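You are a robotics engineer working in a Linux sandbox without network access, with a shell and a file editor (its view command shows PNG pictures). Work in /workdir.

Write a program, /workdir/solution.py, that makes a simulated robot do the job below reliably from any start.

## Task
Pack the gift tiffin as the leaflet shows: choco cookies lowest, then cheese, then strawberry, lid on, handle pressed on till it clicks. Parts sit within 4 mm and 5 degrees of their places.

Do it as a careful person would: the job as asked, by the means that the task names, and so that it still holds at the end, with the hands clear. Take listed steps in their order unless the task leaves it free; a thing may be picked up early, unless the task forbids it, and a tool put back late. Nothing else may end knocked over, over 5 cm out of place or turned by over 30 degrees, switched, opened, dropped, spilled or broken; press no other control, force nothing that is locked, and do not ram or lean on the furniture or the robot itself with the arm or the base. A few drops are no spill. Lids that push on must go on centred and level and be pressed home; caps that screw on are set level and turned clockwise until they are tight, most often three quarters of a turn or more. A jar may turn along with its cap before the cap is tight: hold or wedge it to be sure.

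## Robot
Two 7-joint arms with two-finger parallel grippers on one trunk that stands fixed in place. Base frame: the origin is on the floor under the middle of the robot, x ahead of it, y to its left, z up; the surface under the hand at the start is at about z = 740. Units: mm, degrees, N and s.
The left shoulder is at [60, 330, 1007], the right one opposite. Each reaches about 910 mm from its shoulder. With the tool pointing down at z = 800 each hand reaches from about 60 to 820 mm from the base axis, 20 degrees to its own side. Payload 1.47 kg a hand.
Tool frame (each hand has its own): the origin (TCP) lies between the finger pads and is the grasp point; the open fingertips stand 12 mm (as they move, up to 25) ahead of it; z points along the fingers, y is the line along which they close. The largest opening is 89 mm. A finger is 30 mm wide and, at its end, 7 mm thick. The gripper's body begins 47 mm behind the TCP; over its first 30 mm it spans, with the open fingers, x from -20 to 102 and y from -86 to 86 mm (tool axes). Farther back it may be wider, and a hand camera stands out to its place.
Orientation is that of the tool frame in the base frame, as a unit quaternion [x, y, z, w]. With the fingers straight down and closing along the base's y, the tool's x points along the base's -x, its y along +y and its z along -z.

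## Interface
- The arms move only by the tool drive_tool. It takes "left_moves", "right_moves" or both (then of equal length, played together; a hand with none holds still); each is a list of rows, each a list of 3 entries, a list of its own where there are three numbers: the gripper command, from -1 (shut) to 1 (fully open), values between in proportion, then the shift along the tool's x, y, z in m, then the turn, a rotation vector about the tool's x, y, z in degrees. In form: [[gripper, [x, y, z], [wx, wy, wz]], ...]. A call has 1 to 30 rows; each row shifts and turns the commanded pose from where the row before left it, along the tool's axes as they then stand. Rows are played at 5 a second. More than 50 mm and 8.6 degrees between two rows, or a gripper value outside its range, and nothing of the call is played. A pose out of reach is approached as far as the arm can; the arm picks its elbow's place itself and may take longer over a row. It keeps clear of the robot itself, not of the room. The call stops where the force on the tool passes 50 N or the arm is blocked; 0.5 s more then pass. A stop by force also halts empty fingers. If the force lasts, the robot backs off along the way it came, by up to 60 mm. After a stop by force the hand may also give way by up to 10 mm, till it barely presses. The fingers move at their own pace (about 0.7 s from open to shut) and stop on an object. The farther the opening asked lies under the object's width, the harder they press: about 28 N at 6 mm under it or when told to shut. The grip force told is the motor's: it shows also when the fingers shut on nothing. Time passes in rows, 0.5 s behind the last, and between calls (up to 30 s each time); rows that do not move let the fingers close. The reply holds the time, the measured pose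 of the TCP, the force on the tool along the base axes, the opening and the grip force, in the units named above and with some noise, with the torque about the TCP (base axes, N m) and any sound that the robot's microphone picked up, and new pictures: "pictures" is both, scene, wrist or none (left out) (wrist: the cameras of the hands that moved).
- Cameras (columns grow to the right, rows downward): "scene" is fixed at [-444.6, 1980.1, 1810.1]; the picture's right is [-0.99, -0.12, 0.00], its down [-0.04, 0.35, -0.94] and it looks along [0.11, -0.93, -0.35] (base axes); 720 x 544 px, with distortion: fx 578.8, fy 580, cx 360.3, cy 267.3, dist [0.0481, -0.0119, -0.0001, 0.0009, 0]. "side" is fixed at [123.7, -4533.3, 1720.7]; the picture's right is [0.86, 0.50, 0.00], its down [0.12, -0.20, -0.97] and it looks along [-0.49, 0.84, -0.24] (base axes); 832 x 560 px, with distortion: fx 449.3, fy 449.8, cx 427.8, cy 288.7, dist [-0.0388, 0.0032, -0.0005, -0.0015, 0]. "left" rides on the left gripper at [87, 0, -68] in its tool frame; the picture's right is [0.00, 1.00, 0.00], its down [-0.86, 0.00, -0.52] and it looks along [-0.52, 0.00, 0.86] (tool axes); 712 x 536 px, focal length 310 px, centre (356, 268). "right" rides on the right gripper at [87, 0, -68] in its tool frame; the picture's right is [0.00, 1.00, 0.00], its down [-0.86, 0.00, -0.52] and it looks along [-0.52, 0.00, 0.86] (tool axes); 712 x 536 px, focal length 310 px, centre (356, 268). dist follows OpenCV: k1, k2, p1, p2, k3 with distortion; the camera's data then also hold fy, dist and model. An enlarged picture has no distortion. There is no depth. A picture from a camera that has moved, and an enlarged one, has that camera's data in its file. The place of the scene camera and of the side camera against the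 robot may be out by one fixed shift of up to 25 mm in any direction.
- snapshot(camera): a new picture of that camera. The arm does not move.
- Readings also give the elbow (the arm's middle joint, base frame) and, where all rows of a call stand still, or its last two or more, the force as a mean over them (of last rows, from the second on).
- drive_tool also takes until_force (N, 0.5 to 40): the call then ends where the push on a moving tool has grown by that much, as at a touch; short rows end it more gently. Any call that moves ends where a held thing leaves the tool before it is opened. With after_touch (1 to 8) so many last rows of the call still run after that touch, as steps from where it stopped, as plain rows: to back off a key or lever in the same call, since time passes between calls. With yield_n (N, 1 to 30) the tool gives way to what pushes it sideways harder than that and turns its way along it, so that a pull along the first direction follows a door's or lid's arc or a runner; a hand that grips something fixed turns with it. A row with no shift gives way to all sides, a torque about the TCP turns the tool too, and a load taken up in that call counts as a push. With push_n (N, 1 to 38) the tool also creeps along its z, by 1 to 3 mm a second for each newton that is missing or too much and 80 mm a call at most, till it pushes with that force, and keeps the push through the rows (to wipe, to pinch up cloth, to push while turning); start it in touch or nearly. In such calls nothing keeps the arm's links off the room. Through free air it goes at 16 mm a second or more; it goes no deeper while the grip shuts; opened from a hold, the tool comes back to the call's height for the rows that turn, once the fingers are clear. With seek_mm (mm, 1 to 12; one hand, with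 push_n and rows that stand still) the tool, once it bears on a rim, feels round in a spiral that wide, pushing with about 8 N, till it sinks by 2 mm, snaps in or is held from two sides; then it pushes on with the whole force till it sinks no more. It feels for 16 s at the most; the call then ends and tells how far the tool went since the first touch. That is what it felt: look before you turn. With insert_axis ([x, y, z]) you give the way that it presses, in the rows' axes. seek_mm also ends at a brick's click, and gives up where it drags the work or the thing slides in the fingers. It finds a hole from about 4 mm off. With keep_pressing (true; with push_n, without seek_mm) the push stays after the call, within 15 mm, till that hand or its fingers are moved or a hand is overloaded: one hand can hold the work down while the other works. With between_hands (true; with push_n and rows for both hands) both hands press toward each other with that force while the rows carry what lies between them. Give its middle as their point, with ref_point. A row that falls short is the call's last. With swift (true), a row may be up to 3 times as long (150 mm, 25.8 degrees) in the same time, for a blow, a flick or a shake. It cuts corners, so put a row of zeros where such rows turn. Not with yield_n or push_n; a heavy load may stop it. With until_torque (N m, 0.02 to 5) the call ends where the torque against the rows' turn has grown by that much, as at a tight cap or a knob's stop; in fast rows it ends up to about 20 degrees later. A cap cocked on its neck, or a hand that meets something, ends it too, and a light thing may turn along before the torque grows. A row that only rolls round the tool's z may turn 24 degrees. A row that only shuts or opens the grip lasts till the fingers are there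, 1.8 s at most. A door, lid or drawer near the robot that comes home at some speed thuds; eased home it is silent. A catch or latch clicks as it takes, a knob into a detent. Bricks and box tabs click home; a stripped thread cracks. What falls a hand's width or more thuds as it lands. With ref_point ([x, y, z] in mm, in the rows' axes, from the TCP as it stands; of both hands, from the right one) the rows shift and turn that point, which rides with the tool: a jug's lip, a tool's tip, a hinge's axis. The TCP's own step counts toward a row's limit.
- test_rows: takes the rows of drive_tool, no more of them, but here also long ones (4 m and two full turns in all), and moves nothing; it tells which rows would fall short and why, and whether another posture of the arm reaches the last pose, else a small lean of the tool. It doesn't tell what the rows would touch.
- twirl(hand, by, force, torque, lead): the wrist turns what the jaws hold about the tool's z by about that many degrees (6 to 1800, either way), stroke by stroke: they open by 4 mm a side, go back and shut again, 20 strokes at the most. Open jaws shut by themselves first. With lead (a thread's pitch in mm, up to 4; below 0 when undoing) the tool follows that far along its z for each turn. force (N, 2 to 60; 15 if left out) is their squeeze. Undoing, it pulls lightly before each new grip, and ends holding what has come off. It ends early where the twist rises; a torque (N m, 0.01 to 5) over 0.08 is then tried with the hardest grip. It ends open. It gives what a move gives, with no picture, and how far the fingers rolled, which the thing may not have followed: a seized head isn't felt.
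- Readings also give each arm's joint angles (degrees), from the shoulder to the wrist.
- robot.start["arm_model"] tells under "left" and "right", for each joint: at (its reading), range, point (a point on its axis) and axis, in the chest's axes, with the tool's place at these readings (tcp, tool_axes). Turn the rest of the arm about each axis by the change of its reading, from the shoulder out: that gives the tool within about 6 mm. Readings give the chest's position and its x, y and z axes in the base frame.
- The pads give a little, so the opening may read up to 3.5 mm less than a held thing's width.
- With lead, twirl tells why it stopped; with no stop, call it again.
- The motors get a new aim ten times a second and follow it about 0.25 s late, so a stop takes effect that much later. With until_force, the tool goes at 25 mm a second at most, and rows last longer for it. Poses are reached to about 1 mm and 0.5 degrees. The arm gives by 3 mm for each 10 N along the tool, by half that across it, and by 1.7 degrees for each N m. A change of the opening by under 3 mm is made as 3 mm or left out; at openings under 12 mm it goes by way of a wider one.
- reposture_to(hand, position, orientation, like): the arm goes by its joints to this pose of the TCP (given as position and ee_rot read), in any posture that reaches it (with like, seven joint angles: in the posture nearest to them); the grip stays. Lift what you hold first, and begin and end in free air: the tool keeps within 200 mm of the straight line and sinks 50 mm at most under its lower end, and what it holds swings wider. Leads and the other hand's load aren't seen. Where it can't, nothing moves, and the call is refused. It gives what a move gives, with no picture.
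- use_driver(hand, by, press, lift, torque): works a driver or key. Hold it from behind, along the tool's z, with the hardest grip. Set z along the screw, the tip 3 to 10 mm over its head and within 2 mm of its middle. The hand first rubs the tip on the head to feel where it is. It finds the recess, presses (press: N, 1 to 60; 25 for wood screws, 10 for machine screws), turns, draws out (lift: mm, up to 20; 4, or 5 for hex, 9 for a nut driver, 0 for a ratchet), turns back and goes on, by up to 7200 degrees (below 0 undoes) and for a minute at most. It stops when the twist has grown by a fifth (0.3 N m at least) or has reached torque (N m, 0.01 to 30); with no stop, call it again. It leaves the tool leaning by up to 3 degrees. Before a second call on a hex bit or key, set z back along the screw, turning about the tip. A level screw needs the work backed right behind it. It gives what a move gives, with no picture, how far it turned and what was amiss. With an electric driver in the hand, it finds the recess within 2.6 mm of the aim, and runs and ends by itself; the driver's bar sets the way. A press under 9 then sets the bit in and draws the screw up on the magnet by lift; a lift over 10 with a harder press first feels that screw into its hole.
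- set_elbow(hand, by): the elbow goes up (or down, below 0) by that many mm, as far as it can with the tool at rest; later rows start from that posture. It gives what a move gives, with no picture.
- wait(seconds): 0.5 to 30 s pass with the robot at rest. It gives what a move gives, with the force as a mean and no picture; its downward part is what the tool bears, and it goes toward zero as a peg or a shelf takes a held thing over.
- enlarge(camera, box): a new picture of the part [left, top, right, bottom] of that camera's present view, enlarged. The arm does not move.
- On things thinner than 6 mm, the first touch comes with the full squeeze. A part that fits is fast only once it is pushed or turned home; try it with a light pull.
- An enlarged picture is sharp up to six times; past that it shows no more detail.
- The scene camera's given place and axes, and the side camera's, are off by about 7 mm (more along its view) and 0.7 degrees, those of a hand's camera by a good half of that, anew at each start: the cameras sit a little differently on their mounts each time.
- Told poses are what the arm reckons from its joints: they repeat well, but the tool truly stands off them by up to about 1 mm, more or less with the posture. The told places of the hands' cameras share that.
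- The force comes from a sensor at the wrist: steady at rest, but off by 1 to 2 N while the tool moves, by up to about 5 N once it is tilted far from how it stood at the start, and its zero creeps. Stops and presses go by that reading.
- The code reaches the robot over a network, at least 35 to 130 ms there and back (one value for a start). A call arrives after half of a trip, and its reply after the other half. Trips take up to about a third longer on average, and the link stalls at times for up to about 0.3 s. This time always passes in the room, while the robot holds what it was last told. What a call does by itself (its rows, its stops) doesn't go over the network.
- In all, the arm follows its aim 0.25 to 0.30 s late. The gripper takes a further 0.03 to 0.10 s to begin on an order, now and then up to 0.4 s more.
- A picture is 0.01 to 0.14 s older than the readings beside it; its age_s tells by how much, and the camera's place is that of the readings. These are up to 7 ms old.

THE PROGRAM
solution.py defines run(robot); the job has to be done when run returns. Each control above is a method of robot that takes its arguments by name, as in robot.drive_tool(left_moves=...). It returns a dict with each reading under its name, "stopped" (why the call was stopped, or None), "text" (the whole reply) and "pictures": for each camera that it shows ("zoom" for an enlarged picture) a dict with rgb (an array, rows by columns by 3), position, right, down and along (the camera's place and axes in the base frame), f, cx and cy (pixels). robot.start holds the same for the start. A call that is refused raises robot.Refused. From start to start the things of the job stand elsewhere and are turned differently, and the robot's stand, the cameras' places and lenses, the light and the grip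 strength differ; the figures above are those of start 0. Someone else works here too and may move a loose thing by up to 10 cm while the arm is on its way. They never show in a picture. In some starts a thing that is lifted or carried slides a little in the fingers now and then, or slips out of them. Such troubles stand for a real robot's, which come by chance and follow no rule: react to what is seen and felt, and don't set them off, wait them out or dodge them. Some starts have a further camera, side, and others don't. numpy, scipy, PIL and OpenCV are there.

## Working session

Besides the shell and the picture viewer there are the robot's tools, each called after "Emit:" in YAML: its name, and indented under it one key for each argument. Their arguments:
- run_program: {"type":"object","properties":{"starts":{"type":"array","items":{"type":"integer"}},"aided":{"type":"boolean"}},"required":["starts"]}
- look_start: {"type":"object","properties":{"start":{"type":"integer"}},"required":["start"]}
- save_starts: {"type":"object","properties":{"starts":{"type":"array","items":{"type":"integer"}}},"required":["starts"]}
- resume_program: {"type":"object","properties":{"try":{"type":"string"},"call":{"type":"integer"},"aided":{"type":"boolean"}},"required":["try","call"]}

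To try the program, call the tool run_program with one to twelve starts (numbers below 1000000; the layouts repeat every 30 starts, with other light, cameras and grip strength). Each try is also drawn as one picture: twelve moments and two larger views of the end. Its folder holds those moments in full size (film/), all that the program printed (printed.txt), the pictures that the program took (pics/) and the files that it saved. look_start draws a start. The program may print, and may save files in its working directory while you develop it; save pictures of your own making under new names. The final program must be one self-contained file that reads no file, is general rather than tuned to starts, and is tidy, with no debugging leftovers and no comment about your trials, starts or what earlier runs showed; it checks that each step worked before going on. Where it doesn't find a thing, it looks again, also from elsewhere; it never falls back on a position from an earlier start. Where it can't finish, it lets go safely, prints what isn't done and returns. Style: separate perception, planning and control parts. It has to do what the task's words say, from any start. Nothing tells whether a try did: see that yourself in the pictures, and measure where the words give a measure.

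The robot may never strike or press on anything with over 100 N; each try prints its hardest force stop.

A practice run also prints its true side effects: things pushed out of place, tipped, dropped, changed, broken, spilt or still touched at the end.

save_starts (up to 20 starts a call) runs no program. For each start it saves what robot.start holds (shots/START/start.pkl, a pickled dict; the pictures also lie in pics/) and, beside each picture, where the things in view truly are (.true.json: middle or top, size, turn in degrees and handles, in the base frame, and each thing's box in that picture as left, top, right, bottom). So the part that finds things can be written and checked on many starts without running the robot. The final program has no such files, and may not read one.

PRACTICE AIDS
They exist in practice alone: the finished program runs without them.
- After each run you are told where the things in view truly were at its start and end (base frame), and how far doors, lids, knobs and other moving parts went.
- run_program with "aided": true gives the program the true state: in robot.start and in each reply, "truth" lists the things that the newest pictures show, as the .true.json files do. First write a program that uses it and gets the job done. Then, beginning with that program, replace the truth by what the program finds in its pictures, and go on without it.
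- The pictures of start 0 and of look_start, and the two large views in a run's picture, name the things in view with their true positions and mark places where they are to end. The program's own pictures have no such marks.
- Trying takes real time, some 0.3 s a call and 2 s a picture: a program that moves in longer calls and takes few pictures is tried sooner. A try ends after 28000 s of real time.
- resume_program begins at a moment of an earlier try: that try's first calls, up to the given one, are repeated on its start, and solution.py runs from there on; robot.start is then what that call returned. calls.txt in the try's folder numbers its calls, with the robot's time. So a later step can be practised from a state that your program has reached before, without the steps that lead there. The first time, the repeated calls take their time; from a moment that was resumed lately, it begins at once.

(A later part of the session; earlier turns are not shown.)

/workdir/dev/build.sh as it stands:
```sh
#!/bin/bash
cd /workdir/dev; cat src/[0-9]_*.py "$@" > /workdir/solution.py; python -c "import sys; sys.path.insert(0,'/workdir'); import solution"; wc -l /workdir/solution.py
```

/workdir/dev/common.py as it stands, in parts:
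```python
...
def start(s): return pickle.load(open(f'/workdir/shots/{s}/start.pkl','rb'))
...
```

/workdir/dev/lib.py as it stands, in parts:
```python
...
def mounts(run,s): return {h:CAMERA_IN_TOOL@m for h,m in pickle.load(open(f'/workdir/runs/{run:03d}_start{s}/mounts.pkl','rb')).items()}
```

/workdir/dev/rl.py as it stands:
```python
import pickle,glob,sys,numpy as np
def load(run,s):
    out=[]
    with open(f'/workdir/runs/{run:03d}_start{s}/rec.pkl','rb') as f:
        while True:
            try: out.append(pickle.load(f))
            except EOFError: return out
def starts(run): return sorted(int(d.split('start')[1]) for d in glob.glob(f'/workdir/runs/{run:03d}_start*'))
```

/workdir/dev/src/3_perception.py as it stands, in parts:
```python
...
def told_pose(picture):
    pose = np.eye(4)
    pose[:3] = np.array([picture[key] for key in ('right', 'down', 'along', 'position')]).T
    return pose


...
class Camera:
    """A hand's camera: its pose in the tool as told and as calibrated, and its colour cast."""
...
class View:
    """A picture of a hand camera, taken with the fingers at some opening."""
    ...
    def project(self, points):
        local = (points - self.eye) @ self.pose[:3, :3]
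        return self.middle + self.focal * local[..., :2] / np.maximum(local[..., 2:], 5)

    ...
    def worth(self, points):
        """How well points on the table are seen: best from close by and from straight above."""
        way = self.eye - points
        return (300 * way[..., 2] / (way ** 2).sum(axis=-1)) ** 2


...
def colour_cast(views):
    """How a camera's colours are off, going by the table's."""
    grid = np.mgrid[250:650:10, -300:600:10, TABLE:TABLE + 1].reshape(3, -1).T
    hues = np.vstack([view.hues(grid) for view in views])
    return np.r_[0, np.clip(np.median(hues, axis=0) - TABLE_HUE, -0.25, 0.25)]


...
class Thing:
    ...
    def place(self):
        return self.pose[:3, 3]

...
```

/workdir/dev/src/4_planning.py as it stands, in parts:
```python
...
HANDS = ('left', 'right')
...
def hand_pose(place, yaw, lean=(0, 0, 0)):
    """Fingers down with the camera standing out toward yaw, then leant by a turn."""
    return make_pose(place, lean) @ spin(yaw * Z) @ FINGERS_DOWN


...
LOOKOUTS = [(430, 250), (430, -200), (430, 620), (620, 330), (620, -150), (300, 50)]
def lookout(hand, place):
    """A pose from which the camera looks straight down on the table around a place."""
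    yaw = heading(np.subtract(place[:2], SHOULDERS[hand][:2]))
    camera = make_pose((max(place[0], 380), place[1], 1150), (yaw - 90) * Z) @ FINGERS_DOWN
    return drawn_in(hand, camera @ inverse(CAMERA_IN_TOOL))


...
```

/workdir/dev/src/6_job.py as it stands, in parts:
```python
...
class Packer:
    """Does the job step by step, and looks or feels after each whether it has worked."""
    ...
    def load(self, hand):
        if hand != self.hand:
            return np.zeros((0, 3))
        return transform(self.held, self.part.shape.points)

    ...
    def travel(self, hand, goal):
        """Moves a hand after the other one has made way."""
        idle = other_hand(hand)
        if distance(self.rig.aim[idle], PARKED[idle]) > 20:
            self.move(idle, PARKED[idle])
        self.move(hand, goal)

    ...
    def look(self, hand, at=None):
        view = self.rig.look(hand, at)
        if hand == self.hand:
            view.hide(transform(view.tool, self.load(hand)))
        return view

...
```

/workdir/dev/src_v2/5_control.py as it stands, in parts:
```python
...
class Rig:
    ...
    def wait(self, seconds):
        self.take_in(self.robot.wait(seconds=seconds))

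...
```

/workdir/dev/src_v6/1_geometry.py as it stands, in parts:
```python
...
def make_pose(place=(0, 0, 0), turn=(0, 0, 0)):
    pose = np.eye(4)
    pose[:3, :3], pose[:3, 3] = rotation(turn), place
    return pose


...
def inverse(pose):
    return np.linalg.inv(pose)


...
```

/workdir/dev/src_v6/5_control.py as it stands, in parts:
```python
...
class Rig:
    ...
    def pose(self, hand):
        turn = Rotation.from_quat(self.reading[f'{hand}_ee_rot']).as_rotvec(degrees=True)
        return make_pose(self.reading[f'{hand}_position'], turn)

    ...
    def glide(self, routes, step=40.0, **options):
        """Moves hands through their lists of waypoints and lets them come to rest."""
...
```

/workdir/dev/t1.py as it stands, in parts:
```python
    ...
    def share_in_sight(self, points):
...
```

Emit:
run_program:
  starts: [119,120,121,122,123,124,125,126,127,128,129,130]

```text
start 119: the program ran to its end; ended at 1101 s after 445 calls; force stops 0; side effects: none; picture: runs/029_start119/film.png
truly, at the start (base frame, mm): tiffin carrier frame middle [527.0, 110.0, 820.0], turned 87.0 degrees; enamel tin middle [344.0, 301.0, 762.0], turned -19.0 degrees; choco cookie stack middle [455.0, -209.0, 754.0], turned -113.0 degrees; enamel tin middle [577.0, 304.0, 762.0], turned -101.0 degrees; cheese cookie stack middle [323.0, -279.0, 754.0], turned -176.0 degrees; enamel tin middle [600.0, 546.0, 762.0], turned 41.0 degrees; strawberry cookie stack middle [320.0, 44.0, 754.0], turned 148.0 degrees; enamel lid middle [493.0, -42.0, 756.0], turned 58.0 degrees; carrying handle middle [657.0, -273.0, 754.0], turned 142.0 degrees; handle rest middle [613.0, -250.0, 752.0], turned -82.0 degrees; tiffin leaflet middle [767.0, 78.0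, 873.0], turned -87.0 degrees
truly, at the end (base frame, mm): tiffin carrier frame middle [541.0, 99.0, 821.0], turned 69.0 degrees; enamel tin middle [344.0, 301.0, 762.0], turned -19.0 degrees; choco cookie stack middle [455.0, -209.0, 754.0], turned -113.0 degrees; enamel tin middle [373.0, 151.0, 786.0], turned -116.0 degrees; cheese cookie stack middle [323.0, -279.0, 754.0], turned -176.0 degrees; enamel tin middle [600.0, 546.0, 762.0], turned 41.0 degrees; strawberry cookie stack middle [320.0, 44.0, 754.0], turned 148.0 degrees; enamel lid middle [493.0, -42.0, 756.0], turned 58.0 degrees; carrying handle middle [657.0, -273.0, 754.0], turned 142.0 degrees
Trying again with the tin: stopped in row 30 (left hand): the held thing left the tool; the commanded pose is now the measured one
Trying again with the tin: no hand could get at the tin
Not packed: tin, choco cookies, tin, cheese cookies, tin, strawberry cookies, lid, handle. Reason: the tin could not be put in place

start 120: the program ran to its end; ended at 633 s after 299 calls; force stops 0; side effects: none; picture: runs/029_start120/film.png
truly, at the start (base frame, mm): tiffin carrier frame middle [353.0, 150.0, 820.0], turned -178.0 degrees; enamel tin middle [490.0, 246.0, 762.0], turned 93.0 degrees; choco cookie stack middle [374.0, -258.0, 754.0], turned -168.0 degrees; enamel tin middle [558.0, 488.0, 762.0], turned 46.0 degrees; cheese cookie stack middle [367.0, -171.0, 754.0], turned 161.0 degrees; enamel tin middle [337.0, 336.0, 762.0], turned 41.0 degrees; strawberry cookie stack middle [561.0, -25.0, 754.0], turned -60.0 degrees; enamel lid middle [500.0, 93.0, 756.0], turned -177.0 degrees; carrying handle middle [508.0, -225.0, 756.0], turned -173.0 degrees; handle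 rest middle [541.0, -181.0, 752.0], turned -106.0 degrees; tiffin leaflet middle [759.0, 240.0, 873.0], turned -90.0 degrees
truly, at the end (base frame, mm): tiffin carrier frame middle [355.0, 149.0, 820.0], turned -177.0 degrees; enamel tin middle [356.0, 150.0, 767.0], turned -177.0 degrees; choco cookie stack middle [355.0, 150.0, 766.0], turned -112.0 degrees; enamel tin middle [355.0, 150.0, 851.0], turned 2.0 degrees; cheese cookie stack middle [356.0, 149.0, 808.0], turned -172.0 degrees; enamel tin middle [356.0, 149.0, 809.0], turned 3.0 degrees; strawberry cookie stack middle [355.0, 151.0, 850.0], turned -45.0 degrees; enamel lid middle [354.0, 150.0, 884.0], turned 177.0 degrees; carrying handle middle [355.0, 149.0, 921.0], turned -177.0 degrees
Trying again with the tin: stopped in row 10 (left hand): the held thing left the tool; the commanded pose is now the measured one
The tiffin is packed and its handle has clicked.

start 121: the program ran to its end; ended at 624 s after 285 calls; force stops 0; side effects: none; picture: runs/029_start121/film.png
truly, at the start (base frame, mm): tiffin carrier frame middle [436.0, 354.0, 820.0], turned 24.0 degrees; enamel tin middle [288.0, 139.0, 762.0], turned 45.0 degrees; choco cookie stack middle [545.0, 97.0, 754.0], turned 30.0 degrees; enamel tin middle [430.0, 544.0, 762.0], turned -64.0 degrees; cheese cookie stack middle [390.0, -72.0, 754.0], turned 65.0 degrees; enamel tin middle [248.0, 486.0, 762.0], turned -146.0 degrees; strawberry cookie stack middle [580.0, -80.0, 754.0], turned -25.0 degrees; enamel lid middle [442.0, 82.0, 756.0], turned 86.0 degrees; carrying handle middle [255.0, -120.0, 748.0], turned 40.0 degrees; handle rest middle [470.0, -100.0, 752.0], turned -90.0 degrees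; tiffin leaflet middle [731.0, 279.0, 873.0], turned -86.0 degrees
truly, at the end (base frame, mm): tiffin carrier frame middle [437.0, 354.0, 820.0], turned 24.0 degrees; enamel tin middle [438.0, 354.0, 851.0], turned 24.0 degrees; choco cookie stack middle [437.0, 354.0, 766.0], turned 48.0 degrees; enamel tin middle [437.0, 354.0, 767.0], turned -156.0 degrees; cheese cookie stack middle [437.0, 354.0, 808.0], turned 64.0 degrees; enamel tin middle [438.0, 354.0, 809.0], turned -156.0 degrees; strawberry cookie stack middle [436.0, 354.0, 850.0], turned 21.0 degrees; enamel lid middle [437.0, 354.0, 884.0], turned 120.0 degrees; carrying handle middle [437.0, 354.0, 921.0], turned -156.0 degrees
The tiffin is packed and its handle has clicked.

start 122: the program ran to its end; ended at 629 s after 283 calls; force stops 0; side effects: none; picture: runs/029_start122/film.png
truly, at the start (base frame, mm): tiffin carrier frame middle [330.0, 136.0, 820.0], turned 144.0 degrees; enamel tin middle [288.0, 320.0, 762.0], turned -57.0 degrees; choco cookie stack middle [331.0, -155.0, 754.0], turned 14.0 degrees; enamel tin middle [545.0, 323.0, 762.0], turned 85.0 degrees; cheese cookie stack middle [269.0, -250.0, 754.0], turned -39.0 degrees; enamel tin middle [554.0, 469.0, 762.0], turned 9.0 degrees; strawberry cookie stack middle [254.0, -51.0, 754.0], turned -65.0 degrees; enamel lid middle [362.0, -49.0, 756.0], turned 76.0 degrees; carrying handle middle [472.0, -314.0, 756.0], turned 10.0 degrees; handle rest middle [484.0, -220.0, 752.0], turned -76.0 degrees; tiffin leaflet middle [657.0, 11.0, 873.0], turned -91.0 degrees
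truly, at the end (base frame, mm): tiffin carrier frame middle [332.0, 136.0, 820.0], turned 144.0 degrees; enamel tin middle [333.0, 136.0, 767.0], turned -36.0 degrees; enamel tin middle [333.0, 135.0, 809.0], turned -36.0 degrees; cheese cookie stack middle [332.0, 135.0, 808.0], turned 26.0 degrees; enamel tin middle [332.0, 136.0, 851.0], turned -35.0 degrees; enamel lid middle [332.0, 136.0, 884.0], turned 91.0 degrees; carrying handle middle [332.0, 136.0, 921.0], turned 144.0 degrees
Trying again with the cheese cookies: the cheese cookies had moved
The tiffin is packed and its handle has clicked.

start 123: the program ran to its end; ended at 583 s after 269 calls; force stops 0; side effects: none; picture: runs/029_start123/film.png
truly, at the start (base frame, mm): tiffin carrier frame middle [463.0, 148.0, 820.0], turned -90.0 degrees; enamel tin middle [301.0, 222.0, 762.0], turned 104.0 degrees; choco cookie stack middle [290.0, 17.0, 754.0], turned -56.0 degrees; enamel tin middle [327.0, 412.0, 762.0], turned -4.0 degrees; cheese cookie stack middle [362.0, -146.0, 754.0], turned -114.0 degrees; enamel tin middle [512.0, 503.0, 762.0], turned 46.0 degrees; strawberry cookie stack middle [236.0, -117.0, 754.0], turned -38.0 degrees; enamel lid middle [503.0, -29.0, 756.0], turned 40.0 degrees; carrying handle middle [575.0, -215.0, 748.0], turned -112.0 degrees; handle rest middle [470.0, -200.0, 752.0], turned -90.0 degrees; tiffin leaflet middle [726.0, 121.0, 873.0], turned -82.0 degrees
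truly, at the end (base frame, mm): tiffin carrier frame middle [463.0, 147.0, 820.0], turned -89.0 degrees; enamel tin middle [464.0, 147.0, 767.0], turned 91.0 degrees; choco cookie stack middle [464.0, 147.0, 766.0], turned -69.0 degrees; enamel tin middle [464.0, 146.0, 809.0], turned -89.0 degrees; cheese cookie stack middle [463.0, 147.0, 808.0], turned -117.0 degrees; enamel tin middle [464.0, 147.0, 851.0], turned -89.0 degrees; strawberry cookie stack middle [463.0, 148.0, 850.0], turned -41.0 degrees; enamel lid middle [463.0, 147.0, 884.0], turned 33.0 degrees; carrying handle middle [463.0, 147.0, 921.0], turned 91.0 degrees
The tiffin is packed and its handle has clicked.

start 124: the program ran to its end; ended at 616 s after 282 calls; force stops 0; side effects: none; picture: runs/029_start124/film.png
truly, at the start (base frame, mm): tiffin carrier frame middle [593.0, 434.0, 820.0], turned -108.0 degrees; enamel tin middle [464.0, 196.0, 762.0], turned -79.0 degrees; choco cookie stack middle [451.0, -34.0, 754.0], turned 1.0 degrees; enamel tin middle [377.0, 434.0, 762.0], turned 135.0 degrees; cheese cookie stack middle [370.0, -200.0, 754.0], turned 171.0 degrees; enamel tin middle [457.0, 597.0, 762.0], turned 171.0 degrees; strawberry cookie stack middle [356.0, -48.0, 754.0], turned 162.0 degrees; enamel lid middle [561.0, 16.0, 756.0], turned 39.0 degrees; carrying handle middle [659.0, -226.0, 759.0], turned -163.0 degrees; tiffin leaflet middle [805.0, 113.0, 873.0], turned -79.0 degrees
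truly, at the end (base frame, mm): tiffin carrier frame middle [593.0, 434.0, 820.0], turned -108.0 degrees; enamel tin middle [593.0, 434.0, 851.0], turned 72.0 degrees; choco cookie stack middle [593.0, 433.0, 766.0], turned 66.0 degrees; enamel tin middle [594.0, 435.0, 809.0], turned -108.0 degrees; cheese cookie stack middle [593.0, 434.0, 808.0], turned -93.0 degrees; enamel tin middle [593.0, 434.0, 767.0], turned -109.0 degrees; strawberry cookie stack middle [592.0, 433.0, 850.0], turned -93.0 degrees; enamel lid middle [592.0, 434.0, 884.0], turned 98.0 degrees; carrying handle middle [593.0, 434.0, 921.0], turned -108.0 degrees
The tiffin is packed and its handle has clicked.

start 125: the program ran to its end; ended at 601 s after 272 calls; force stops 0; side effects: none; picture: runs/029_start125/film.png
truly, at the start (base frame, mm): tiffin carrier frame middle [454.0, 219.0, 820.0], turned -28.0 degrees; enamel tin middle [278.0, 409.0, 762.0], turned -173.0 degrees; choco cookie stack middle [304.0, 219.0, 754.0], turned 8.0 degrees; enamel tin middle [577.0, 416.0, 762.0], turned -179.0 degrees; cheese cookie stack middle [337.0, -236.0, 754.0], turned 108.0 degrees; enamel tin middle [315.0, 573.0, 762.0], turned 64.0 degrees; strawberry cookie stack middle [256.0, 62.0, 754.0], turned 65.0 degrees; enamel lid middle [439.0, 72.0, 756.0], turned -10.0 degrees; carrying handle middle [446.0, -128.0, 759.0], turned 2.0 degrees; handle rest middle [479.0, -170.0, 752.0], turned -89.0 degrees; tiffin leaflet middle [697.0, 107.0, 873.0], turned -98.0 degrees
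truly, at the end (base frame, mm): tiffin carrier frame middle [455.0, 219.0, 820.0], turned -28.0 degrees; enamel tin middle [456.0, 219.0, 809.0], turned 152.0 degrees; choco cookie stack middle [456.0, 219.0, 766.0], turned 26.0 degrees; enamel tin middle [456.0, 219.0, 767.0], turned 152.0 degrees; cheese cookie stack middle [455.0, 220.0, 808.0], turned 176.0 degrees; enamel tin middle [456.0, 219.0, 851.0], turned -29.0 degrees; strawberry cookie stack middle [455.0, 219.0, 850.0], turned 99.0 degrees; enamel lid middle [455.0, 219.0, 884.0], turned 4.0 degrees; carrying handle middle [455.0, 219.0, 921.0], turned 152.0 degrees
The tiffin is packed and its handle has clicked.

start 126: the program ran to its end; ended at 565 s after 264 calls; force stops 0; side effects: none; picture: runs/029_start126/film.png
truly, at the start (base frame, mm): tiffin carrier frame middle [488.0, 104.0, 820.0], turned -93.0 degrees; enamel tin middle [339.0, 246.0, 762.0], turned -99.0 degrees; choco cookie stack middle [372.0, 107.0, 754.0], turned -172.0 degrees; enamel tin middle [607.0, 408.0, 762.0], turned -125.0 degrees; cheese cookie stack middle [345.0, -130.0, 754.0], turned -132.0 degrees; enamel tin middle [434.0, 550.0, 762.0], turned 129.0 degrees; strawberry cookie stack middle [517.0, 260.0, 754.0], turned -87.0 degrees; enamel lid middle [349.0, -9.0, 756.0], turned 8.0 degrees; carrying handle middle [464.0, -108.0, 748.0], turned 1.0 degrees; handle rest middle [570.0, -200.0, 752.0], turned -90.0 degrees
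truly, at the end (base frame, mm): tiffin carrier frame middle [489.0, 103.0, 820.0], turned -93.0 degrees; enamel tin middle [490.0, 103.0, 767.0], turned -93.0 degrees; choco cookie stack middle [490.0, 104.0, 766.0], turned 132.0 degrees; enamel tin middle [490.0, 103.0, 809.0], turned 87.0 degrees; cheese cookie stack middle [489.0, 104.0, 808.0], turned 171.0 degrees; enamel tin middle [489.0, 103.0, 851.0], turned 87.0 degrees; strawberry cookie stack middle [488.0, 104.0, 850.0], turned 161.0 degrees; enamel lid middle [489.0, 104.0, 884.0], turned 55.0 degrees; carrying handle middle [489.0, 103.0, 921.0], turned 87.0 degrees
The tiffin is packed and its handle has clicked.

start 127: the program ran to its end; ended at 627 s after 286 calls; force stops 0; side effects: none; picture: runs/029_start127/film.png
truly, at the start (base frame, mm): tiffin carrier frame middle [448.0, 10.0, 820.0], turned 91.0 degrees; enamel tin middle [352.0, 270.0, 762.0], turned 130.0 degrees; choco cookie stack middle [317.0, -85.0, 754.0], turned -118.0 degrees; enamel tin middle [539.0, 170.0, 762.0], turned -159.0 degrees; cheese cookie stack middle [403.0, -246.0, 754.0], turned -131.0 degrees; enamel tin middle [414.0, 500.0, 762.0], turned -118.0 degrees; strawberry cookie stack middle [564.0, 32.0, 754.0], turned -24.0 degrees; enamel lid middle [298.0, 96.0, 756.0], turned -134.0 degrees; carrying handle middle [537.0, -319.0, 760.0], turned -83.0 degrees; handle rest middle [532.0, -229.0, 752.0], turned -123.0 degrees; tiffin leaflet middle [766.0, 113.0, 873.0], turned -96.0 degrees
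truly, at the end (base frame, mm): tiffin carrier frame middle [449.0, 8.0, 820.0], turned 88.0 degrees; enamel tin middle [449.0, 8.0, 809.0], turned 89.0 degrees; choco cookie stack middle [450.0, 8.0, 766.0], turned -122.0 degrees; enamel tin middle [450.0, 7.0, 767.0], turned 88.0 degrees; cheese cookie stack middle [450.0, 7.0, 808.0], turned -128.0 degrees; enamel tin middle [450.0, 8.0, 851.0], turned 88.0 degrees; strawberry cookie stack middle [450.0, 9.0, 850.0], turned -104.0 degrees; enamel lid middle [449.0, 8.0, 884.0], turned -125.0 degrees; carrying handle middle [449.0, 8.0, 921.0], turned 88.0 degrees
Trying again with the tin: the tin had moved
The tiffin is packed and its handle has clicked.

start 128: the program ran to its end; ended at 648 s after 302 calls; force stops 0; side effects: none; picture: runs/029_start128/film.png
truly, at the start (base frame, mm): tiffin carrier frame middle [556.0, 269.0, 820.0], turned 82.0 degrees; enamel tin middle [290.0, 298.0, 762.0], turned -122.0 degrees; choco cookie stack middle [322.0, -58.0, 754.0], turned -161.0 degrees; enamel tin middle [517.0, 472.0, 762.0], turned 1.0 degrees; cheese cookie stack middle [446.0, -170.0, 754.0], turned -172.0 degrees; enamel tin middle [341.0, 573.0, 762.0], turned 97.0 degrees; strawberry cookie stack middle [245.0, 123.0, 754.0], turned 124.0 degrees; enamel lid middle [440.0, 37.0, 756.0], turned -76.0 degrees; carrying handle middle [611.0, -125.0, 756.0], turned -74.0 degrees; handle rest middle [624.0, -62.0, 752.0], turned -55.0 degrees; tiffin leaflet middle [754.0, 384.0, 873.0], turned -83.0 degrees
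truly, at the end (base frame, mm): tiffin carrier frame middle [556.0, 269.0, 820.0], turned 83.0 degrees; enamel tin middle [556.0, 268.0, 809.0], turned -97.0 degrees; choco cookie stack middle [556.0, 269.0, 766.0], turned -171.0 degrees; enamel tin middle [557.0, 268.0, 767.0], turned 83.0 degrees; cheese cookie stack middle [556.0, 269.0, 808.0], turned 176.0 degrees; enamel tin middle [556.0, 268.0, 851.0], turned -97.0 degrees; enamel lid middle [555.0, 269.0, 884.0], turned -47.0 degrees; carrying handle middle [556.0, 269.0, 921.0], turned -97.0 degrees
The tiffin is packed and its handle has clicked.

start 129: the program ran to its end; ended at 623 s after 288 calls; force stops 0; side effects: none; picture: runs/029_start129/film.png
truly, at the start (base frame, mm): tiffin carrier frame middle [430.0, 129.0, 820.0], turned 73.0 degrees; enamel tin middle [363.0, 353.0, 762.0], turned -176.0 degrees; choco cookie stack middle [322.0, 257.0, 754.0], turned -90.0 degrees; enamel tin middle [525.0, 336.0, 762.0], turned 81.0 degrees; cheese cookie stack middle [579.0, 90.0, 754.0], turned 82.0 degrees; enamel tin middle [436.0, 565.0, 762.0], turned 62.0 degrees; strawberry cookie stack middle [284.0, 19.0, 754.0], turned 26.0 degrees; enamel lid middle [386.0, -280.0, 756.0], turned -51.0 degrees; carrying handle middle [554.0, -257.0, 756.0], turned -166.0 degrees; handle rest middle [582.0, -187.0, 752.0], turned -105.0 degrees; tiffin leaflet middle [766.0, 164.0, 873.0], turned -99.0 degrees
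truly, at the end (base frame, mm): tiffin carrier frame middle [430.0, 129.0, 820.0], turned 72.0 degrees; enamel tin middle [431.0, 129.0, 809.0], turned 73.0 degrees; choco cookie stack middle [430.0, 129.0, 766.0], turned -91.0 degrees; enamel tin middle [431.0, 128.0, 767.0], turned -108.0 degrees; cheese cookie stack middle [430.0, 130.0, 808.0], turned 73.0 degrees; enamel tin middle [430.0, 129.0, 851.0], turned -107.0 degrees; strawberry cookie stack middle [430.0, 129.0, 850.0], turned -10.0 degrees; enamel lid middle [429.0, 129.0, 884.0], turned -11.0 degrees; carrying handle middle [430.0, 129.0, 921.0], turned 72.0 degrees
Trying again with the tin: stopped in row 14 (left hand): the held thing left the tool; the commanded pose is now the measured one
Trying again with the strawberry cookies: the strawberry cookies had moved
The tiffin is packed and its handle has clicked.

start 130: the program ran to its end; ended at 583 s after 273 calls; force stops 0; side effects: none; picture: runs/029_start130/film.png
truly, at the start (base frame, mm): tiffin carrier frame middle [335.0, 322.0, 820.0], turned -63.0 degrees; enamel tin middle [248.0, 500.0, 762.0], turned -103.0 degrees; choco cookie stack middle [238.0, -39.0, 754.0], turned -17.0 degrees; enamel tin middle [435.0, 493.0, 762.0], turned -24.0 degrees; cheese cookie stack middle [448.0, 92.0, 754.0], turned 7.0 degrees; enamel tin middle [411.0, 721.0, 762.0], turned 33.0 degrees; strawberry cookie stack middle [356.0, -66.0, 754.0], turned 80.0 degrees; enamel lid middle [326.0, 150.0, 756.0], turned 68.0 degrees; carrying handle middle [516.0, 236.0, 748.0], turned 45.0 degrees; handle rest middle [470.0, -50.0, 752.0], turned -90.0 degrees; tiffin leaflet middle [709.0, 273.0, 873.0], turned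 -89.0 degrees
truly, at the end (base frame, mm): tiffin carrier frame middle [335.0, 322.0, 820.0], turned -64.0 degrees; enamel tin middle [336.0, 322.0, 767.0], turned 116.0 degrees; choco cookie stack middle [337.0, 322.0, 766.0], turned 6.0 degrees; enamel tin middle [336.0, 321.0, 809.0], turned -63.0 degrees; cheese cookie stack middle [336.0, 322.0, 808.0], turned 28.0 degrees; enamel tin middle [336.0, 321.0, 851.0], turned -64.0 degrees; strawberry cookie stack middle [335.0, 322.0, 850.0], turned 87.0 degrees; enamel lid middle [335.0, 322.0, 884.0], turned 77.0 degrees; carrying handle middle [335.0, 322.0, 921.0], turned 116.0 degrees; pineapple roll pack middle [380.0, -840.0, 749.0], turned -5.0 degrees
The tiffin is packed and its handle has clicked.
```

View /workdir/runs/029_start119/film.png

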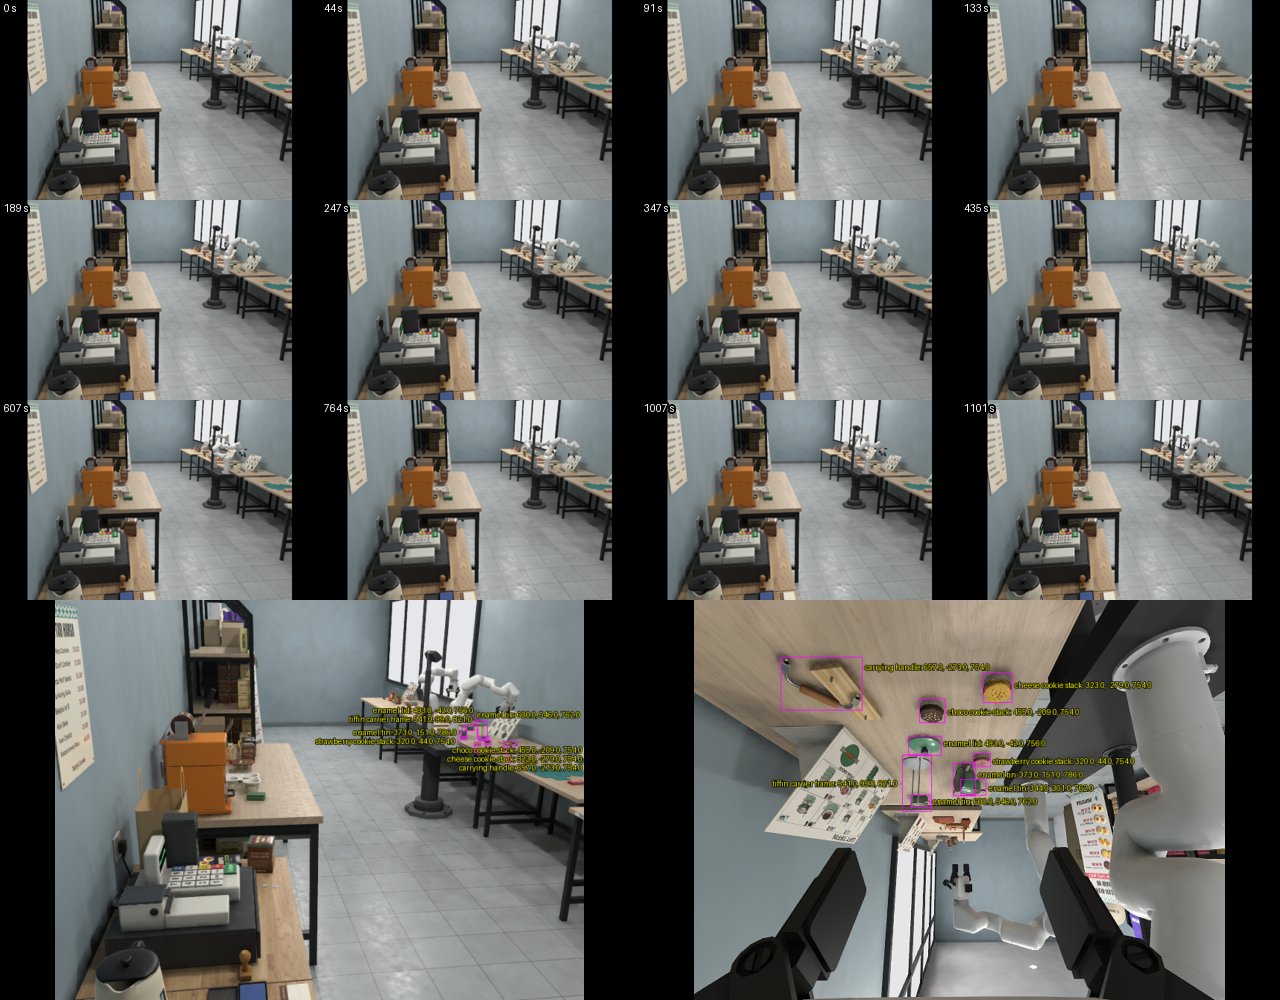

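```bash
cd /workdir/runs/029_start119; ls pics | grep png | head -40 | tr '\n' ' '; ls film; sed -n 17,70p calls.txt | tr '\n' ';'; cat /workdir/dev/tile.py
```

```text
000_left.png 000_right.png 000_scene.png 000_side.png 003_left.png 004_right.png 007_left.png 008_right.png 011_left.png 012_right.png 014_left.png 015_right.png 018_left.png 019_right.png 027_zoom.png 030_zoom.png 032_left.png 035_left.png 040_left.png 048_left.png 050_left.png 053_left.png 055_left.png 063_right.png 065_right.png 069_zoom.png 072_zoom.png 075_left.png 078_left.png 081_left.png 083_left.png 090_right.png 093_right.png 097_left.png 099_left.png 101_left.png 104_left.png 106_left.png 110_right.png 112_right.png 00_0s.png
01_44s.png
02_91s.png
03_133s.png
04_189s.png
05_247s.png
06_347s.png
07_435s.png
08_607s.png
09_764s.png
10_1007s.png
11_1101s.png
17 44.5 s drive_tool;18 45.5 s drive_tool;19 49.2 s reposture_to;20 50.4 s drive_tool;21 52.9 s drive_tool;22 53.0 s enlarge;23 58.3 s drive_tool;24 58.4 s enlarge;25 61.0 s drive_tool;26 61.1 s snapshot;27 68.5 s drive_tool;28 68.6 s snapshot;29 72.9 s drive_tool;30 74.5 s drive_tool;31 76.7 s drive_tool;32 76.9 s snapshot;33 84.2 s drive_tool;34 85.3 s wait;35 87.0 s drive_tool;36 88.4 s drive_tool;37 91.2 s drive_tool;38 91.4 s snapshot;39 93.0 s drive_tool;40 93.1 s snapshot;41 101.6 s drive_tool;42 101.7 s snapshot;43 103.4 s drive_tool;44 103.5 s snapshot;45 112.2 s drive_tool;46 116.3 s drive_tool;47 117.5 s drive_tool;48 119.5 s reposture_to;49 120.7 s drive_tool;50 120.9 s snapshot;51 122.5 s drive_tool;52 122.6 s snapshot;53 132.6 s drive_tool;54 136.6 s drive_tool;55 136.7 s enlarge;56 142.2 s drive_tool;57 142.3 s enlarge;58 144.0 s wait;59 148.6 s drive_tool;60 148.8 s snapshot;61 150.6 s drive_tool;62 150.7 s snapshot;63 158.8 s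 drive_tool;64 158.9 s snapshot;65 160.5 s drive_tool;66 160.7 s snapshot;67 169.1 s drive_tool;68 170.1 s drive_tool;69 171.9 s reposture_to;70 173.2 s drive_tool;import sys,pickle,cv2,numpy as np
# usage: tile.py out cols scale files...
out,cols,scale=sys.argv[1],int(sys.argv[2]),float(sys.argv[3])
ims=[]
for f in sys.argv[4:]:
    rot=f.endswith('@'); f=f.rstrip('@')
    if f.endswith('.pkl'):
        d=pickle.load(open(f,'rb')); im=list(d['pictures'].values())[0]['rgb'][...,::-1].copy()
    else: im=cv2.imread(f)
    if rot: im=im[::-1,::-1].copy()
    im=cv2.resize(im,None,fx=scale,fy=scale,interpolation=cv2.INTER_AREA if scale<1 else cv2.INTER_CUBIC)
    cv2.putText(im,'/'.join(f.split('/')[-3:])[-40:],(3,15),0,0.45,(0,0,255),1)
    ims.append(im)
H=max(i.shape[0] for i in ims); W=max(i.shape[1] for i in ims)
ims=[cv2.copyMakeBorder(i,0,H-i.shape[0],0,W-i.shape[1],0) for i in ims]
while len(ims)%cols: ims.append(np.zeros_like(ims[0]))
cv2.imwrite(out,np.vstack([np.hstack(ims[i:i+cols]) for i in range(0,len(ims),cols)]))
```

```bash
cd /workdir/runs/029_start119/pics; python /workdir/dev/tile.py /tmp/a.png 2 0.85 040_left.png 048_left.png 053_left.png 055_left.png
```

```text
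(no output)
```

View /tmp/a.png

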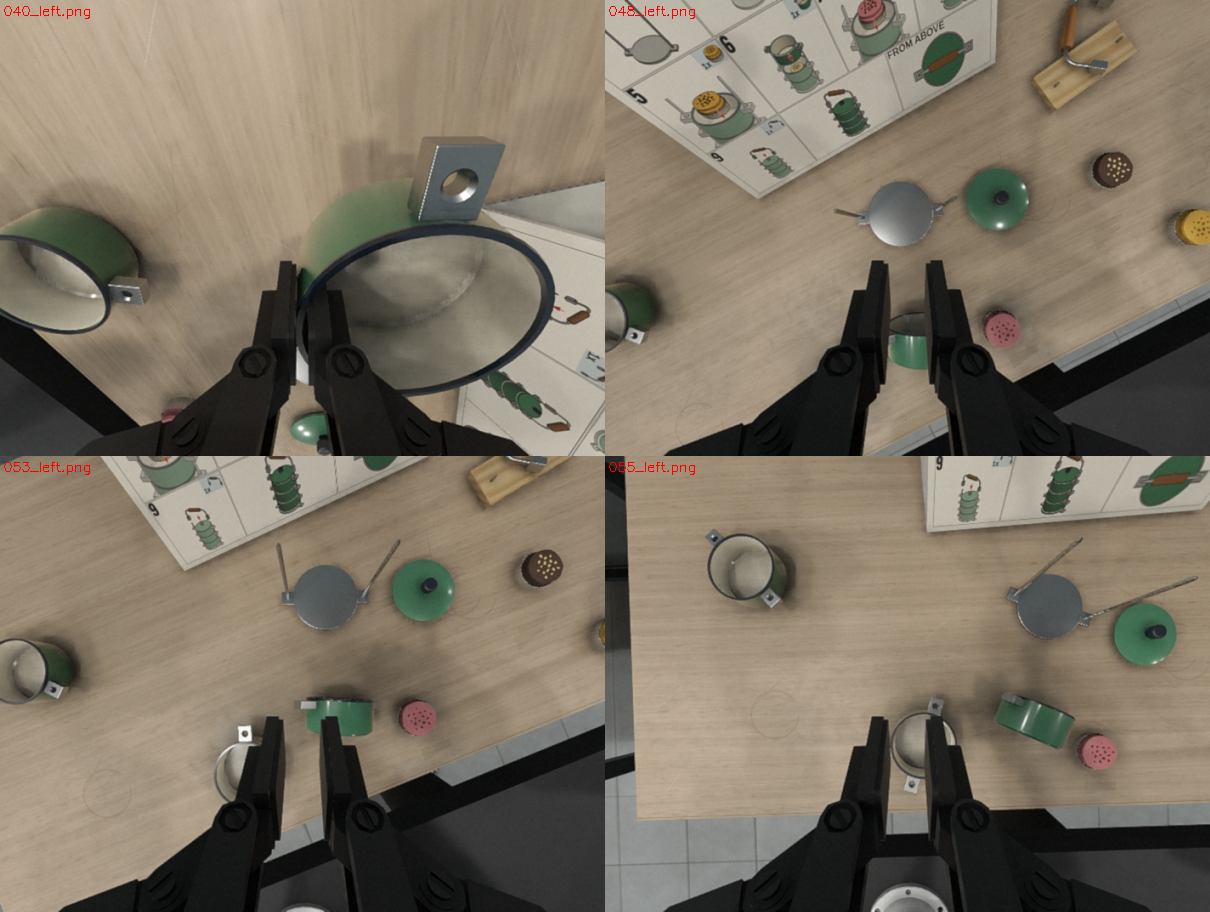

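```bash
cd /workdir/dev; cp /workdir/solution.py solution_clean_029.py; cp -r src src_v7; cat drops.py; timeout 550 python drops.py $(seq 10 28) 2>&1 | cut -c1-170 | tail -70
```

```text
import glob,re,sys
for d in sorted(glob.glob('/workdir/runs/0*_start*')):
    if int(d.split('/')[-1][:3])<int(sys.argv[1]): continue
    try: L=open(d+'/log.txt').read().splitlines()
    except Exception: continue
    t0=None; name=''; out=[]
    for l in L:
        m=re.match(r'> \d+ pick (\w+) (\w+)',l)
        if m: name=m.group(2); t0=None
        m=re.match(r'. (\d+) t(\d+) drive (\w) n(\d+) \[([^\]]*)\].* w ([\d.]+) ([\d.]+)',l)
        if m:
            p=[float(x) for x in m.group(5).split()]
            if float(m.group(7))>4 and t0 is None: t0=int(m.group(2)); p0=p
            if 'LEFT-TOOL' in l and t0: out.append(f'{name}@{m.group(1)} dt{int(m.group(2))-t0} d{[round(a-b) for a,b in zip(p,p0)]}')
        m=re.match(r'! (\d+) locate (\w+) .*True (follow|refresh).*moved (\d+)',l)
        if m and int(m.group(4))>15: out.append(f'MOVED {m.group(2)}@{m.group(1)} {m.group(4)}')
    print(d.split('/')[-1][1:].replace('start',''),*out,sep=' ',end='\n' if out else '; ')
12_30; 12_31 handle@204 dt6 d[30, -18, 247]
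12_32; 12_33; 12_34; 12_35; 12_36; 12_37 MOVED cheese@89 75
13_32; 13_35 MOVED tin@23 64
14_31 MOVED cheese@88 56
14_34; 14_37 MOVED choco@45 97
14_38 MOVED cheese@88 100
14_39; 14_40; 14_41 MOVED tin@27 97
14_42 tin@28 dt5 d[-12, -170, 202]
14_43 MOVED cheese@91 60
14_44; 15_37 MOVED tin@23 88
15_38 MOVED handle@192 72
15_45 MOVED tin@23 58
15_46 MOVED tin@69 57
15_47 tin@120 dt1 d[0, 0, 65]
15_48; 15_49; 15_50; 15_51 handle@248 dt7 d[158, -153, 258]
15_52 tin@33 dt12 d[115, -284, 145]
15_53; 15_54 MOVED tin@120 84 tin@135 dt6 d[38, -273, 182] lid@195 dt1 d[0, 0, 71]
16_45 MOVED tin@133 68
16_51 tin@88 dt5 d[10, -22, 182] handle@285 dt28 d[134, -131, 260]
17_45 MOVED lid@166 96
17_55 tin@120 dt5 d[13, -204, 182] tin@134 dt2 d[0, 0, 64] lid@194 dt2 d[-1, 0, 70] lid@208 dt1 d[0, 0, 54] lid@222 dt2 d[0, -1, 70] handle@277 dt7 d[-216, 55, 232] MOVED
17_56 tin@118 dt2 d[0, 1, 68]
17_57; 17_58; 17_59 MOVED lid@162 73
17_60 tin@79 dt96 d[-80, -145, 115]
17_61 MOVED tin@23 74
17_62 tin@73 dt2 d[0, 0, 60] MOVED strawberry@153 62 lid@189 dt2 d[0, 0, 51]
17_63; 17_64; 17_66 handle@276 dt44 d[-94, -381, 98]
18_0; 18_1; 18_2 MOVED choco@36 16
18_3; 18_4; 18_5 MOVED strawberry@49 23
18_6; 18_7; 19_55 tin@120 dt5 d[9, -117, 183]
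19_60; 19_65 tin@120 dt4 d[67, -112, 181]
19_66; 19_67; 19_68; 19_69 tin@75 dt4 d[4, -28, 182] MOVED strawberry@156 76
19_70; 19_71; 19_72 MOVED lid@163 90 handle@213 dt3 d[-1, 0, 70]
19_73 MOVED tin@24 51 tin@83 dt2 d[0, 0, 70]
19_74 MOVED tin@69 67
20_45 MOVED lid@167 91
20_51 MOVED choco@47 65
20_54 tin@123 dt5 d[-19, -163, 70]
20_55 tin@28 dt4 d[-1, -19, 70]
20_75 MOVED tin@24 90 tin@87 dt6 d[-20, -85, 70]
20_76 handle@215 dt28 d[-208, -96, 324]
20_77; 20_78 MOVED tin@23 72
20_79; 20_80 MOVED tin@23 91
20_81; 20_82; 22_45; 22_51 right@174 dt4 d[0, 102, 70]
22_79; 22_83; 22_84; 22_85 MOVED choco@46 58
22_86 MOVED choco@49 51
22_87; 24_51 cookies@95 dt2 d[0, 0, 69] left@357 dt2 d[0, 0, 67]
24_79 left@344 dt1 d[0, 0, 32]
24_83 MOVED choco@91 67
24_86 MOVED strawberry@274 93
25_88; 25_89 MOVED tin@79 68
25_90; 25_91; 25_92; 25_93; 25_94; 25_95; 25_96; 25_97; 25_98 MOVED tin@25 67
25_99; 27_100; 27_101 MOVED lid@186 95
27_102; 27_103 right@228 dt7 d[13, -9, 71] right@245 dt1 d[0, 0, 50] right@261 dt7 d[-23, -46, 251]
27_104; 27_105; 27_106; 27_107 MOVED tin@28 96
27_90; 27_93 MOVED tin@76 88
27_98; 27_99 left@30 dt4 d[-12, -13, 70] MOVED choco@71 70
28_108 left@178 dt1 d[-1, 0, 56]
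28_109; 28_110; 28_111; 28_112 left@77 dt2 d[0, -1, 67]
28_113; 28_114 MOVED tin@133 68
28_115; 28_116; 28_117; 28_118 left@134 dt5 d[-4, -139, 70]
28_90; 
```

```bash
cd /workdir/dev; cat > inj3.py <<'E'


def _hunt(self, thing):
    for x, y in [thing.place[:2], *LOOKOUTS]:
        hand = 'left' if y > -60 else 'right'
        for side in (-70, 70):
            self.travel(hand, lookout(hand, (x, y + side))); self.look(hand)
    raise ValueError('stop')
Packer.hunt = _hunt
E
./build.sh inj3.py rec.py; cat lib.py | head -40; cat inj2.py
```

```text
1908 /workdir/solution.py
import glob
exec(''.join(open(f).read() for f in sorted(glob.glob('/workdir/dev/src/[0-9]_*.py'))))
from common import *
from rl import *
from kin import Kin
def mounts(run,s): return {h:CAMERA_IN_TOOL@m for h,m in pickle.load(open(f'/workdir/runs/{run:03d}_start{s}/mounts.pkl','rb')).items()}
_ct = choose_taker
def _lean(n):
    def grasps(thing):
        k = len(upright_grasps(thing)); return leaning_grasps(thing)[n * k:(n + 1) * k]
    return grasps
_done = []
def choose_taker(part, scene):
    if part not in _done:
        _done.append(part); g = _lean(1 + int(scene.carrier.place[0] > 450))
        for hand in HANDS:
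            if choose_grasp(hand, part, scene, g) is not None: return hand, g
    return _ct(part, scene)
```

Emit:
run_program:
  starts: [119]
  aided: true

```text
start 119: the program ran to its end; ended at 377 s after 171 calls; force stops 0; side effects: none; picture: runs/030_start119/film.png
truly, at the start (base frame, mm): tiffin carrier frame middle [527.0, 110.0, 820.0], turned 87.0 degrees; enamel tin middle [344.0, 301.0, 762.0], turned -19.0 degrees; choco cookie stack middle [455.0, -209.0, 754.0], turned -113.0 degrees; enamel tin middle [577.0, 304.0, 762.0], turned -101.0 degrees; cheese cookie stack middle [323.0, -279.0, 754.0], turned -176.0 degrees; enamel tin middle [600.0, 546.0, 762.0], turned 41.0 degrees; strawberry cookie stack middle [320.0, 44.0, 754.0], turned 148.0 degrees; enamel lid middle [493.0, -42.0, 756.0], turned 58.0 degrees; carrying handle middle [657.0, -273.0, 754.0], turned 142.0 degrees; handle rest middle [613.0, -250.0, 752.0], turned -82.0 degrees; tiffin leaflet middle [767.0, 78.0, 873.0], turned -87.0 degrees
truly, at the end (base frame, mm): tiffin carrier frame middle [527.0, 109.0, 820.0], turned 87.0 degrees; enamel tin middle [527.0, 109.0, 809.0], turned -92.0 degrees; choco cookie stack middle [527.0, 109.0, 766.0], turned -128.0 degrees; enamel tin middle [526.0, 109.0, 767.0], turned 87.0 degrees; cheese cookie stack middle [526.0, 110.0, 808.0], turned -162.0 degrees; enamel tin middle [546.0, 338.0, 762.0], turned -59.0 degrees; strawberry cookie stack middle [320.0, 44.0, 754.0], turned 148.0 degrees; enamel lid middle [493.0, -42.0, 756.0], turned 58.0 degrees; carrying handle middle [657.0, -273.0, 754.0], turned 142.0 degrees
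Trying again with the tin: stopped in row 16 (left hand): the held thing left the tool; the commanded pose is now the measured one
Not packed: tin, strawberry cookies, lid, handle. Reason: stop
cpu 29
```

```bash
cd /workdir/dev; cat > inj_res.py <<'E'


_run0 = run
def run(robot):
    if 'left' not in robot.start.get('pictures', {}):
        r = robot.r.wait(seconds=0.5)
        robot.start = dict(r, pictures={h: robot.r.snapshot(camera=h)['pictures'][h] for h in HANDS})
        _pickle.dump(robot.start, open('start.pkl', 'wb'))
    _run0(robot)
E
cat > inj3.py <<'E'


def _hunt(self, thing):
    for x, y in [(500, 150), *LOOKOUTS]:
        hand = 'left' if y > -60 else 'right'
        for side in (-70, 70):
            self.travel(hand, lookout(hand, (x, y + side))); self.look(hand)
    for yaw in (64, -116):
        self.travel('left', hand_pose((373, 151, 985), yaw)); self.look('left')
        self.rig.glide({'left': [hand_pose((373, 151, 885), yaw)]}, 15); self.look('left')
    raise ValueError('stop')
Packer.hunt = _hunt
E
./build.sh inj_res.py inj3.py rec.py
```

```text
1920 /workdir/solution.py
```

Emit:
resume_program:
  try: "029_start119"
  call: 36
  aided: true

```text
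start 119: the program ran to its end; ended at 217 s after 68 calls; force stops 0; side effects: none; picture: runs/031_start119/film.png
truly, at the start (base frame, mm): tiffin carrier frame middle [527.0, 110.0, 820.0], turned 87.0 degrees; enamel tin middle [344.0, 301.0, 762.0], turned -19.0 degrees; choco cookie stack middle [455.0, -209.0, 754.0], turned -113.0 degrees; enamel tin middle [577.0, 304.0, 762.0], turned -101.0 degrees; cheese cookie stack middle [323.0, -279.0, 754.0], turned -176.0 degrees; enamel tin middle [600.0, 546.0, 762.0], turned 41.0 degrees; strawberry cookie stack middle [320.0, 44.0, 754.0], turned 148.0 degrees; enamel lid middle [493.0, -42.0, 756.0], turned 58.0 degrees; carrying handle middle [657.0, -273.0, 754.0], turned 142.0 degrees; handle rest middle [613.0, -250.0, 752.0], turned -82.0 degrees; tiffin leaflet middle [767.0, 78.0, 873.0], turned -87.0 degrees
truly, at the end (base frame, mm): tiffin carrier frame middle [541.0, 99.0, 821.0], turned 69.0 degrees; enamel tin middle [344.0, 301.0, 762.0], turned -19.0 degrees; choco cookie stack middle [455.0, -209.0, 754.0], turned -113.0 degrees; enamel tin middle [373.0, 151.0, 786.0], turned -116.0 degrees; cheese cookie stack middle [323.0, -279.0, 754.0], turned -176.0 degrees; enamel tin middle [600.0, 546.0, 762.0], turned 41.0 degrees; strawberry cookie stack middle [320.0, 44.0, 754.0], turned 148.0 degrees; enamel lid middle [493.0, -42.0, 756.0], turned 58.0 degrees; carrying handle middle [657.0, -273.0, 754.0], turned 142.0 degrees
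Not packed: tin, choco cookies, tin, cheese cookies, tin, strawberry cookies, lid, handle. Reason: stop
cpu 24
```

```bash
cd /workdir/dev; cat > side.py <<'E'
from lib import *
def views_of(run,s):
    R=load(run,s); M=mounts(run,s); d=f'/workdir/runs/{run:03d}_start{s}'
    st=pickle.load(open(d+'/start.pkl','rb')) if glob.glob(d+'/start.pkl') else R[0][2]
    tp=lambda r,h: make_pose(r[h+'_position'],Rotation.from_quat(r[h+'_ee_rot']).as_rotvec(degrees=True))
    C={h:Camera(h,inverse(tp(st,h))@told_pose(st['pictures'][h]),M[h]) for h in HANDS}
    shots=[]; last=st
    for n,(name,k,r) in enumerate(R):
        if isinstance(r,str): continue
        if name=='snapshot': shots.append((n,r['pictures'][k['camera']],k['camera'],last[k['camera']+'_grip_width'],r.get('truth')))
        elif 'left_grip_width' in r: last=r
    for h in HANDS: C[h].cast=colour_cast([View(p,C[h],w) for n,p,hh,w,t in shots[:10] if hh==h])
    V={}
    for n,p,h,w,t in shots: V[n]=View(p,C[h],w); V[n].truth=t
    return V
def crop(v,c,r=75,size=300,im=None):
    u=v.project(np.array(c,float)); k=r*v.focal/((np.array(c)-v.eye)@v.pose[:3,2]); s=size/2/k
    return cv2.warpAffine(v.rgb if im is None else im,np.array([[s,0,size/2-s*u[0]],[0,s,size/2-s*u[1]]]),(size,size),flags=cv2.INTER_CUBIC), (lambda P: (v.project(P)-u)*s+size/2)
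def sheet(ims,cols,f='/tmp/a.png'):
    while len(ims)%cols: ims.append(0*ims[0])
    cv2.imwrite(f,np.vstack([np.hstack(ims[i:i+cols]) for i in range(0,len(ims),cols)])[...,::-1])
E
python - <<'E'
from side import *
V=views_of(31,119); print(list(V))
c=np.array([373.,151,786])
print([t for t in list(V.values())[-1].truth if 'tin' in t['name'] and t['tilt']>20])
keys=sorted(V,key=lambda n:-V[n].worth(c)*V[n].share_in_sight(c[None]+[[0,0,0],[30,30,0],[-30,-30,0]]))[:12]
ims=[]
for n in sorted(keys):
    im=crop(V[n],c)[0]; cv2.putText(im,str(n),(3,15),0,0.5,(255,0,0)); ims.append(im)
sheet(ims,4)
E
```

```text
[3, 4, 6, 7, 9, 10, 12, 13, 15, 16, 22, 24, 26, 28, 31, 33, 36, 38, 40, 42, 45, 47, 50, 52, 57, 59, 61, 63]
[{'name': 'enamel tin', 'centre': [373.0, 151.0, 786.0], 'size': [136.0, 92.0, 45.0], 'yaw': -116.0, 'tilt': 91, 'foot_top_z': [709.0, 862.0]}]
```

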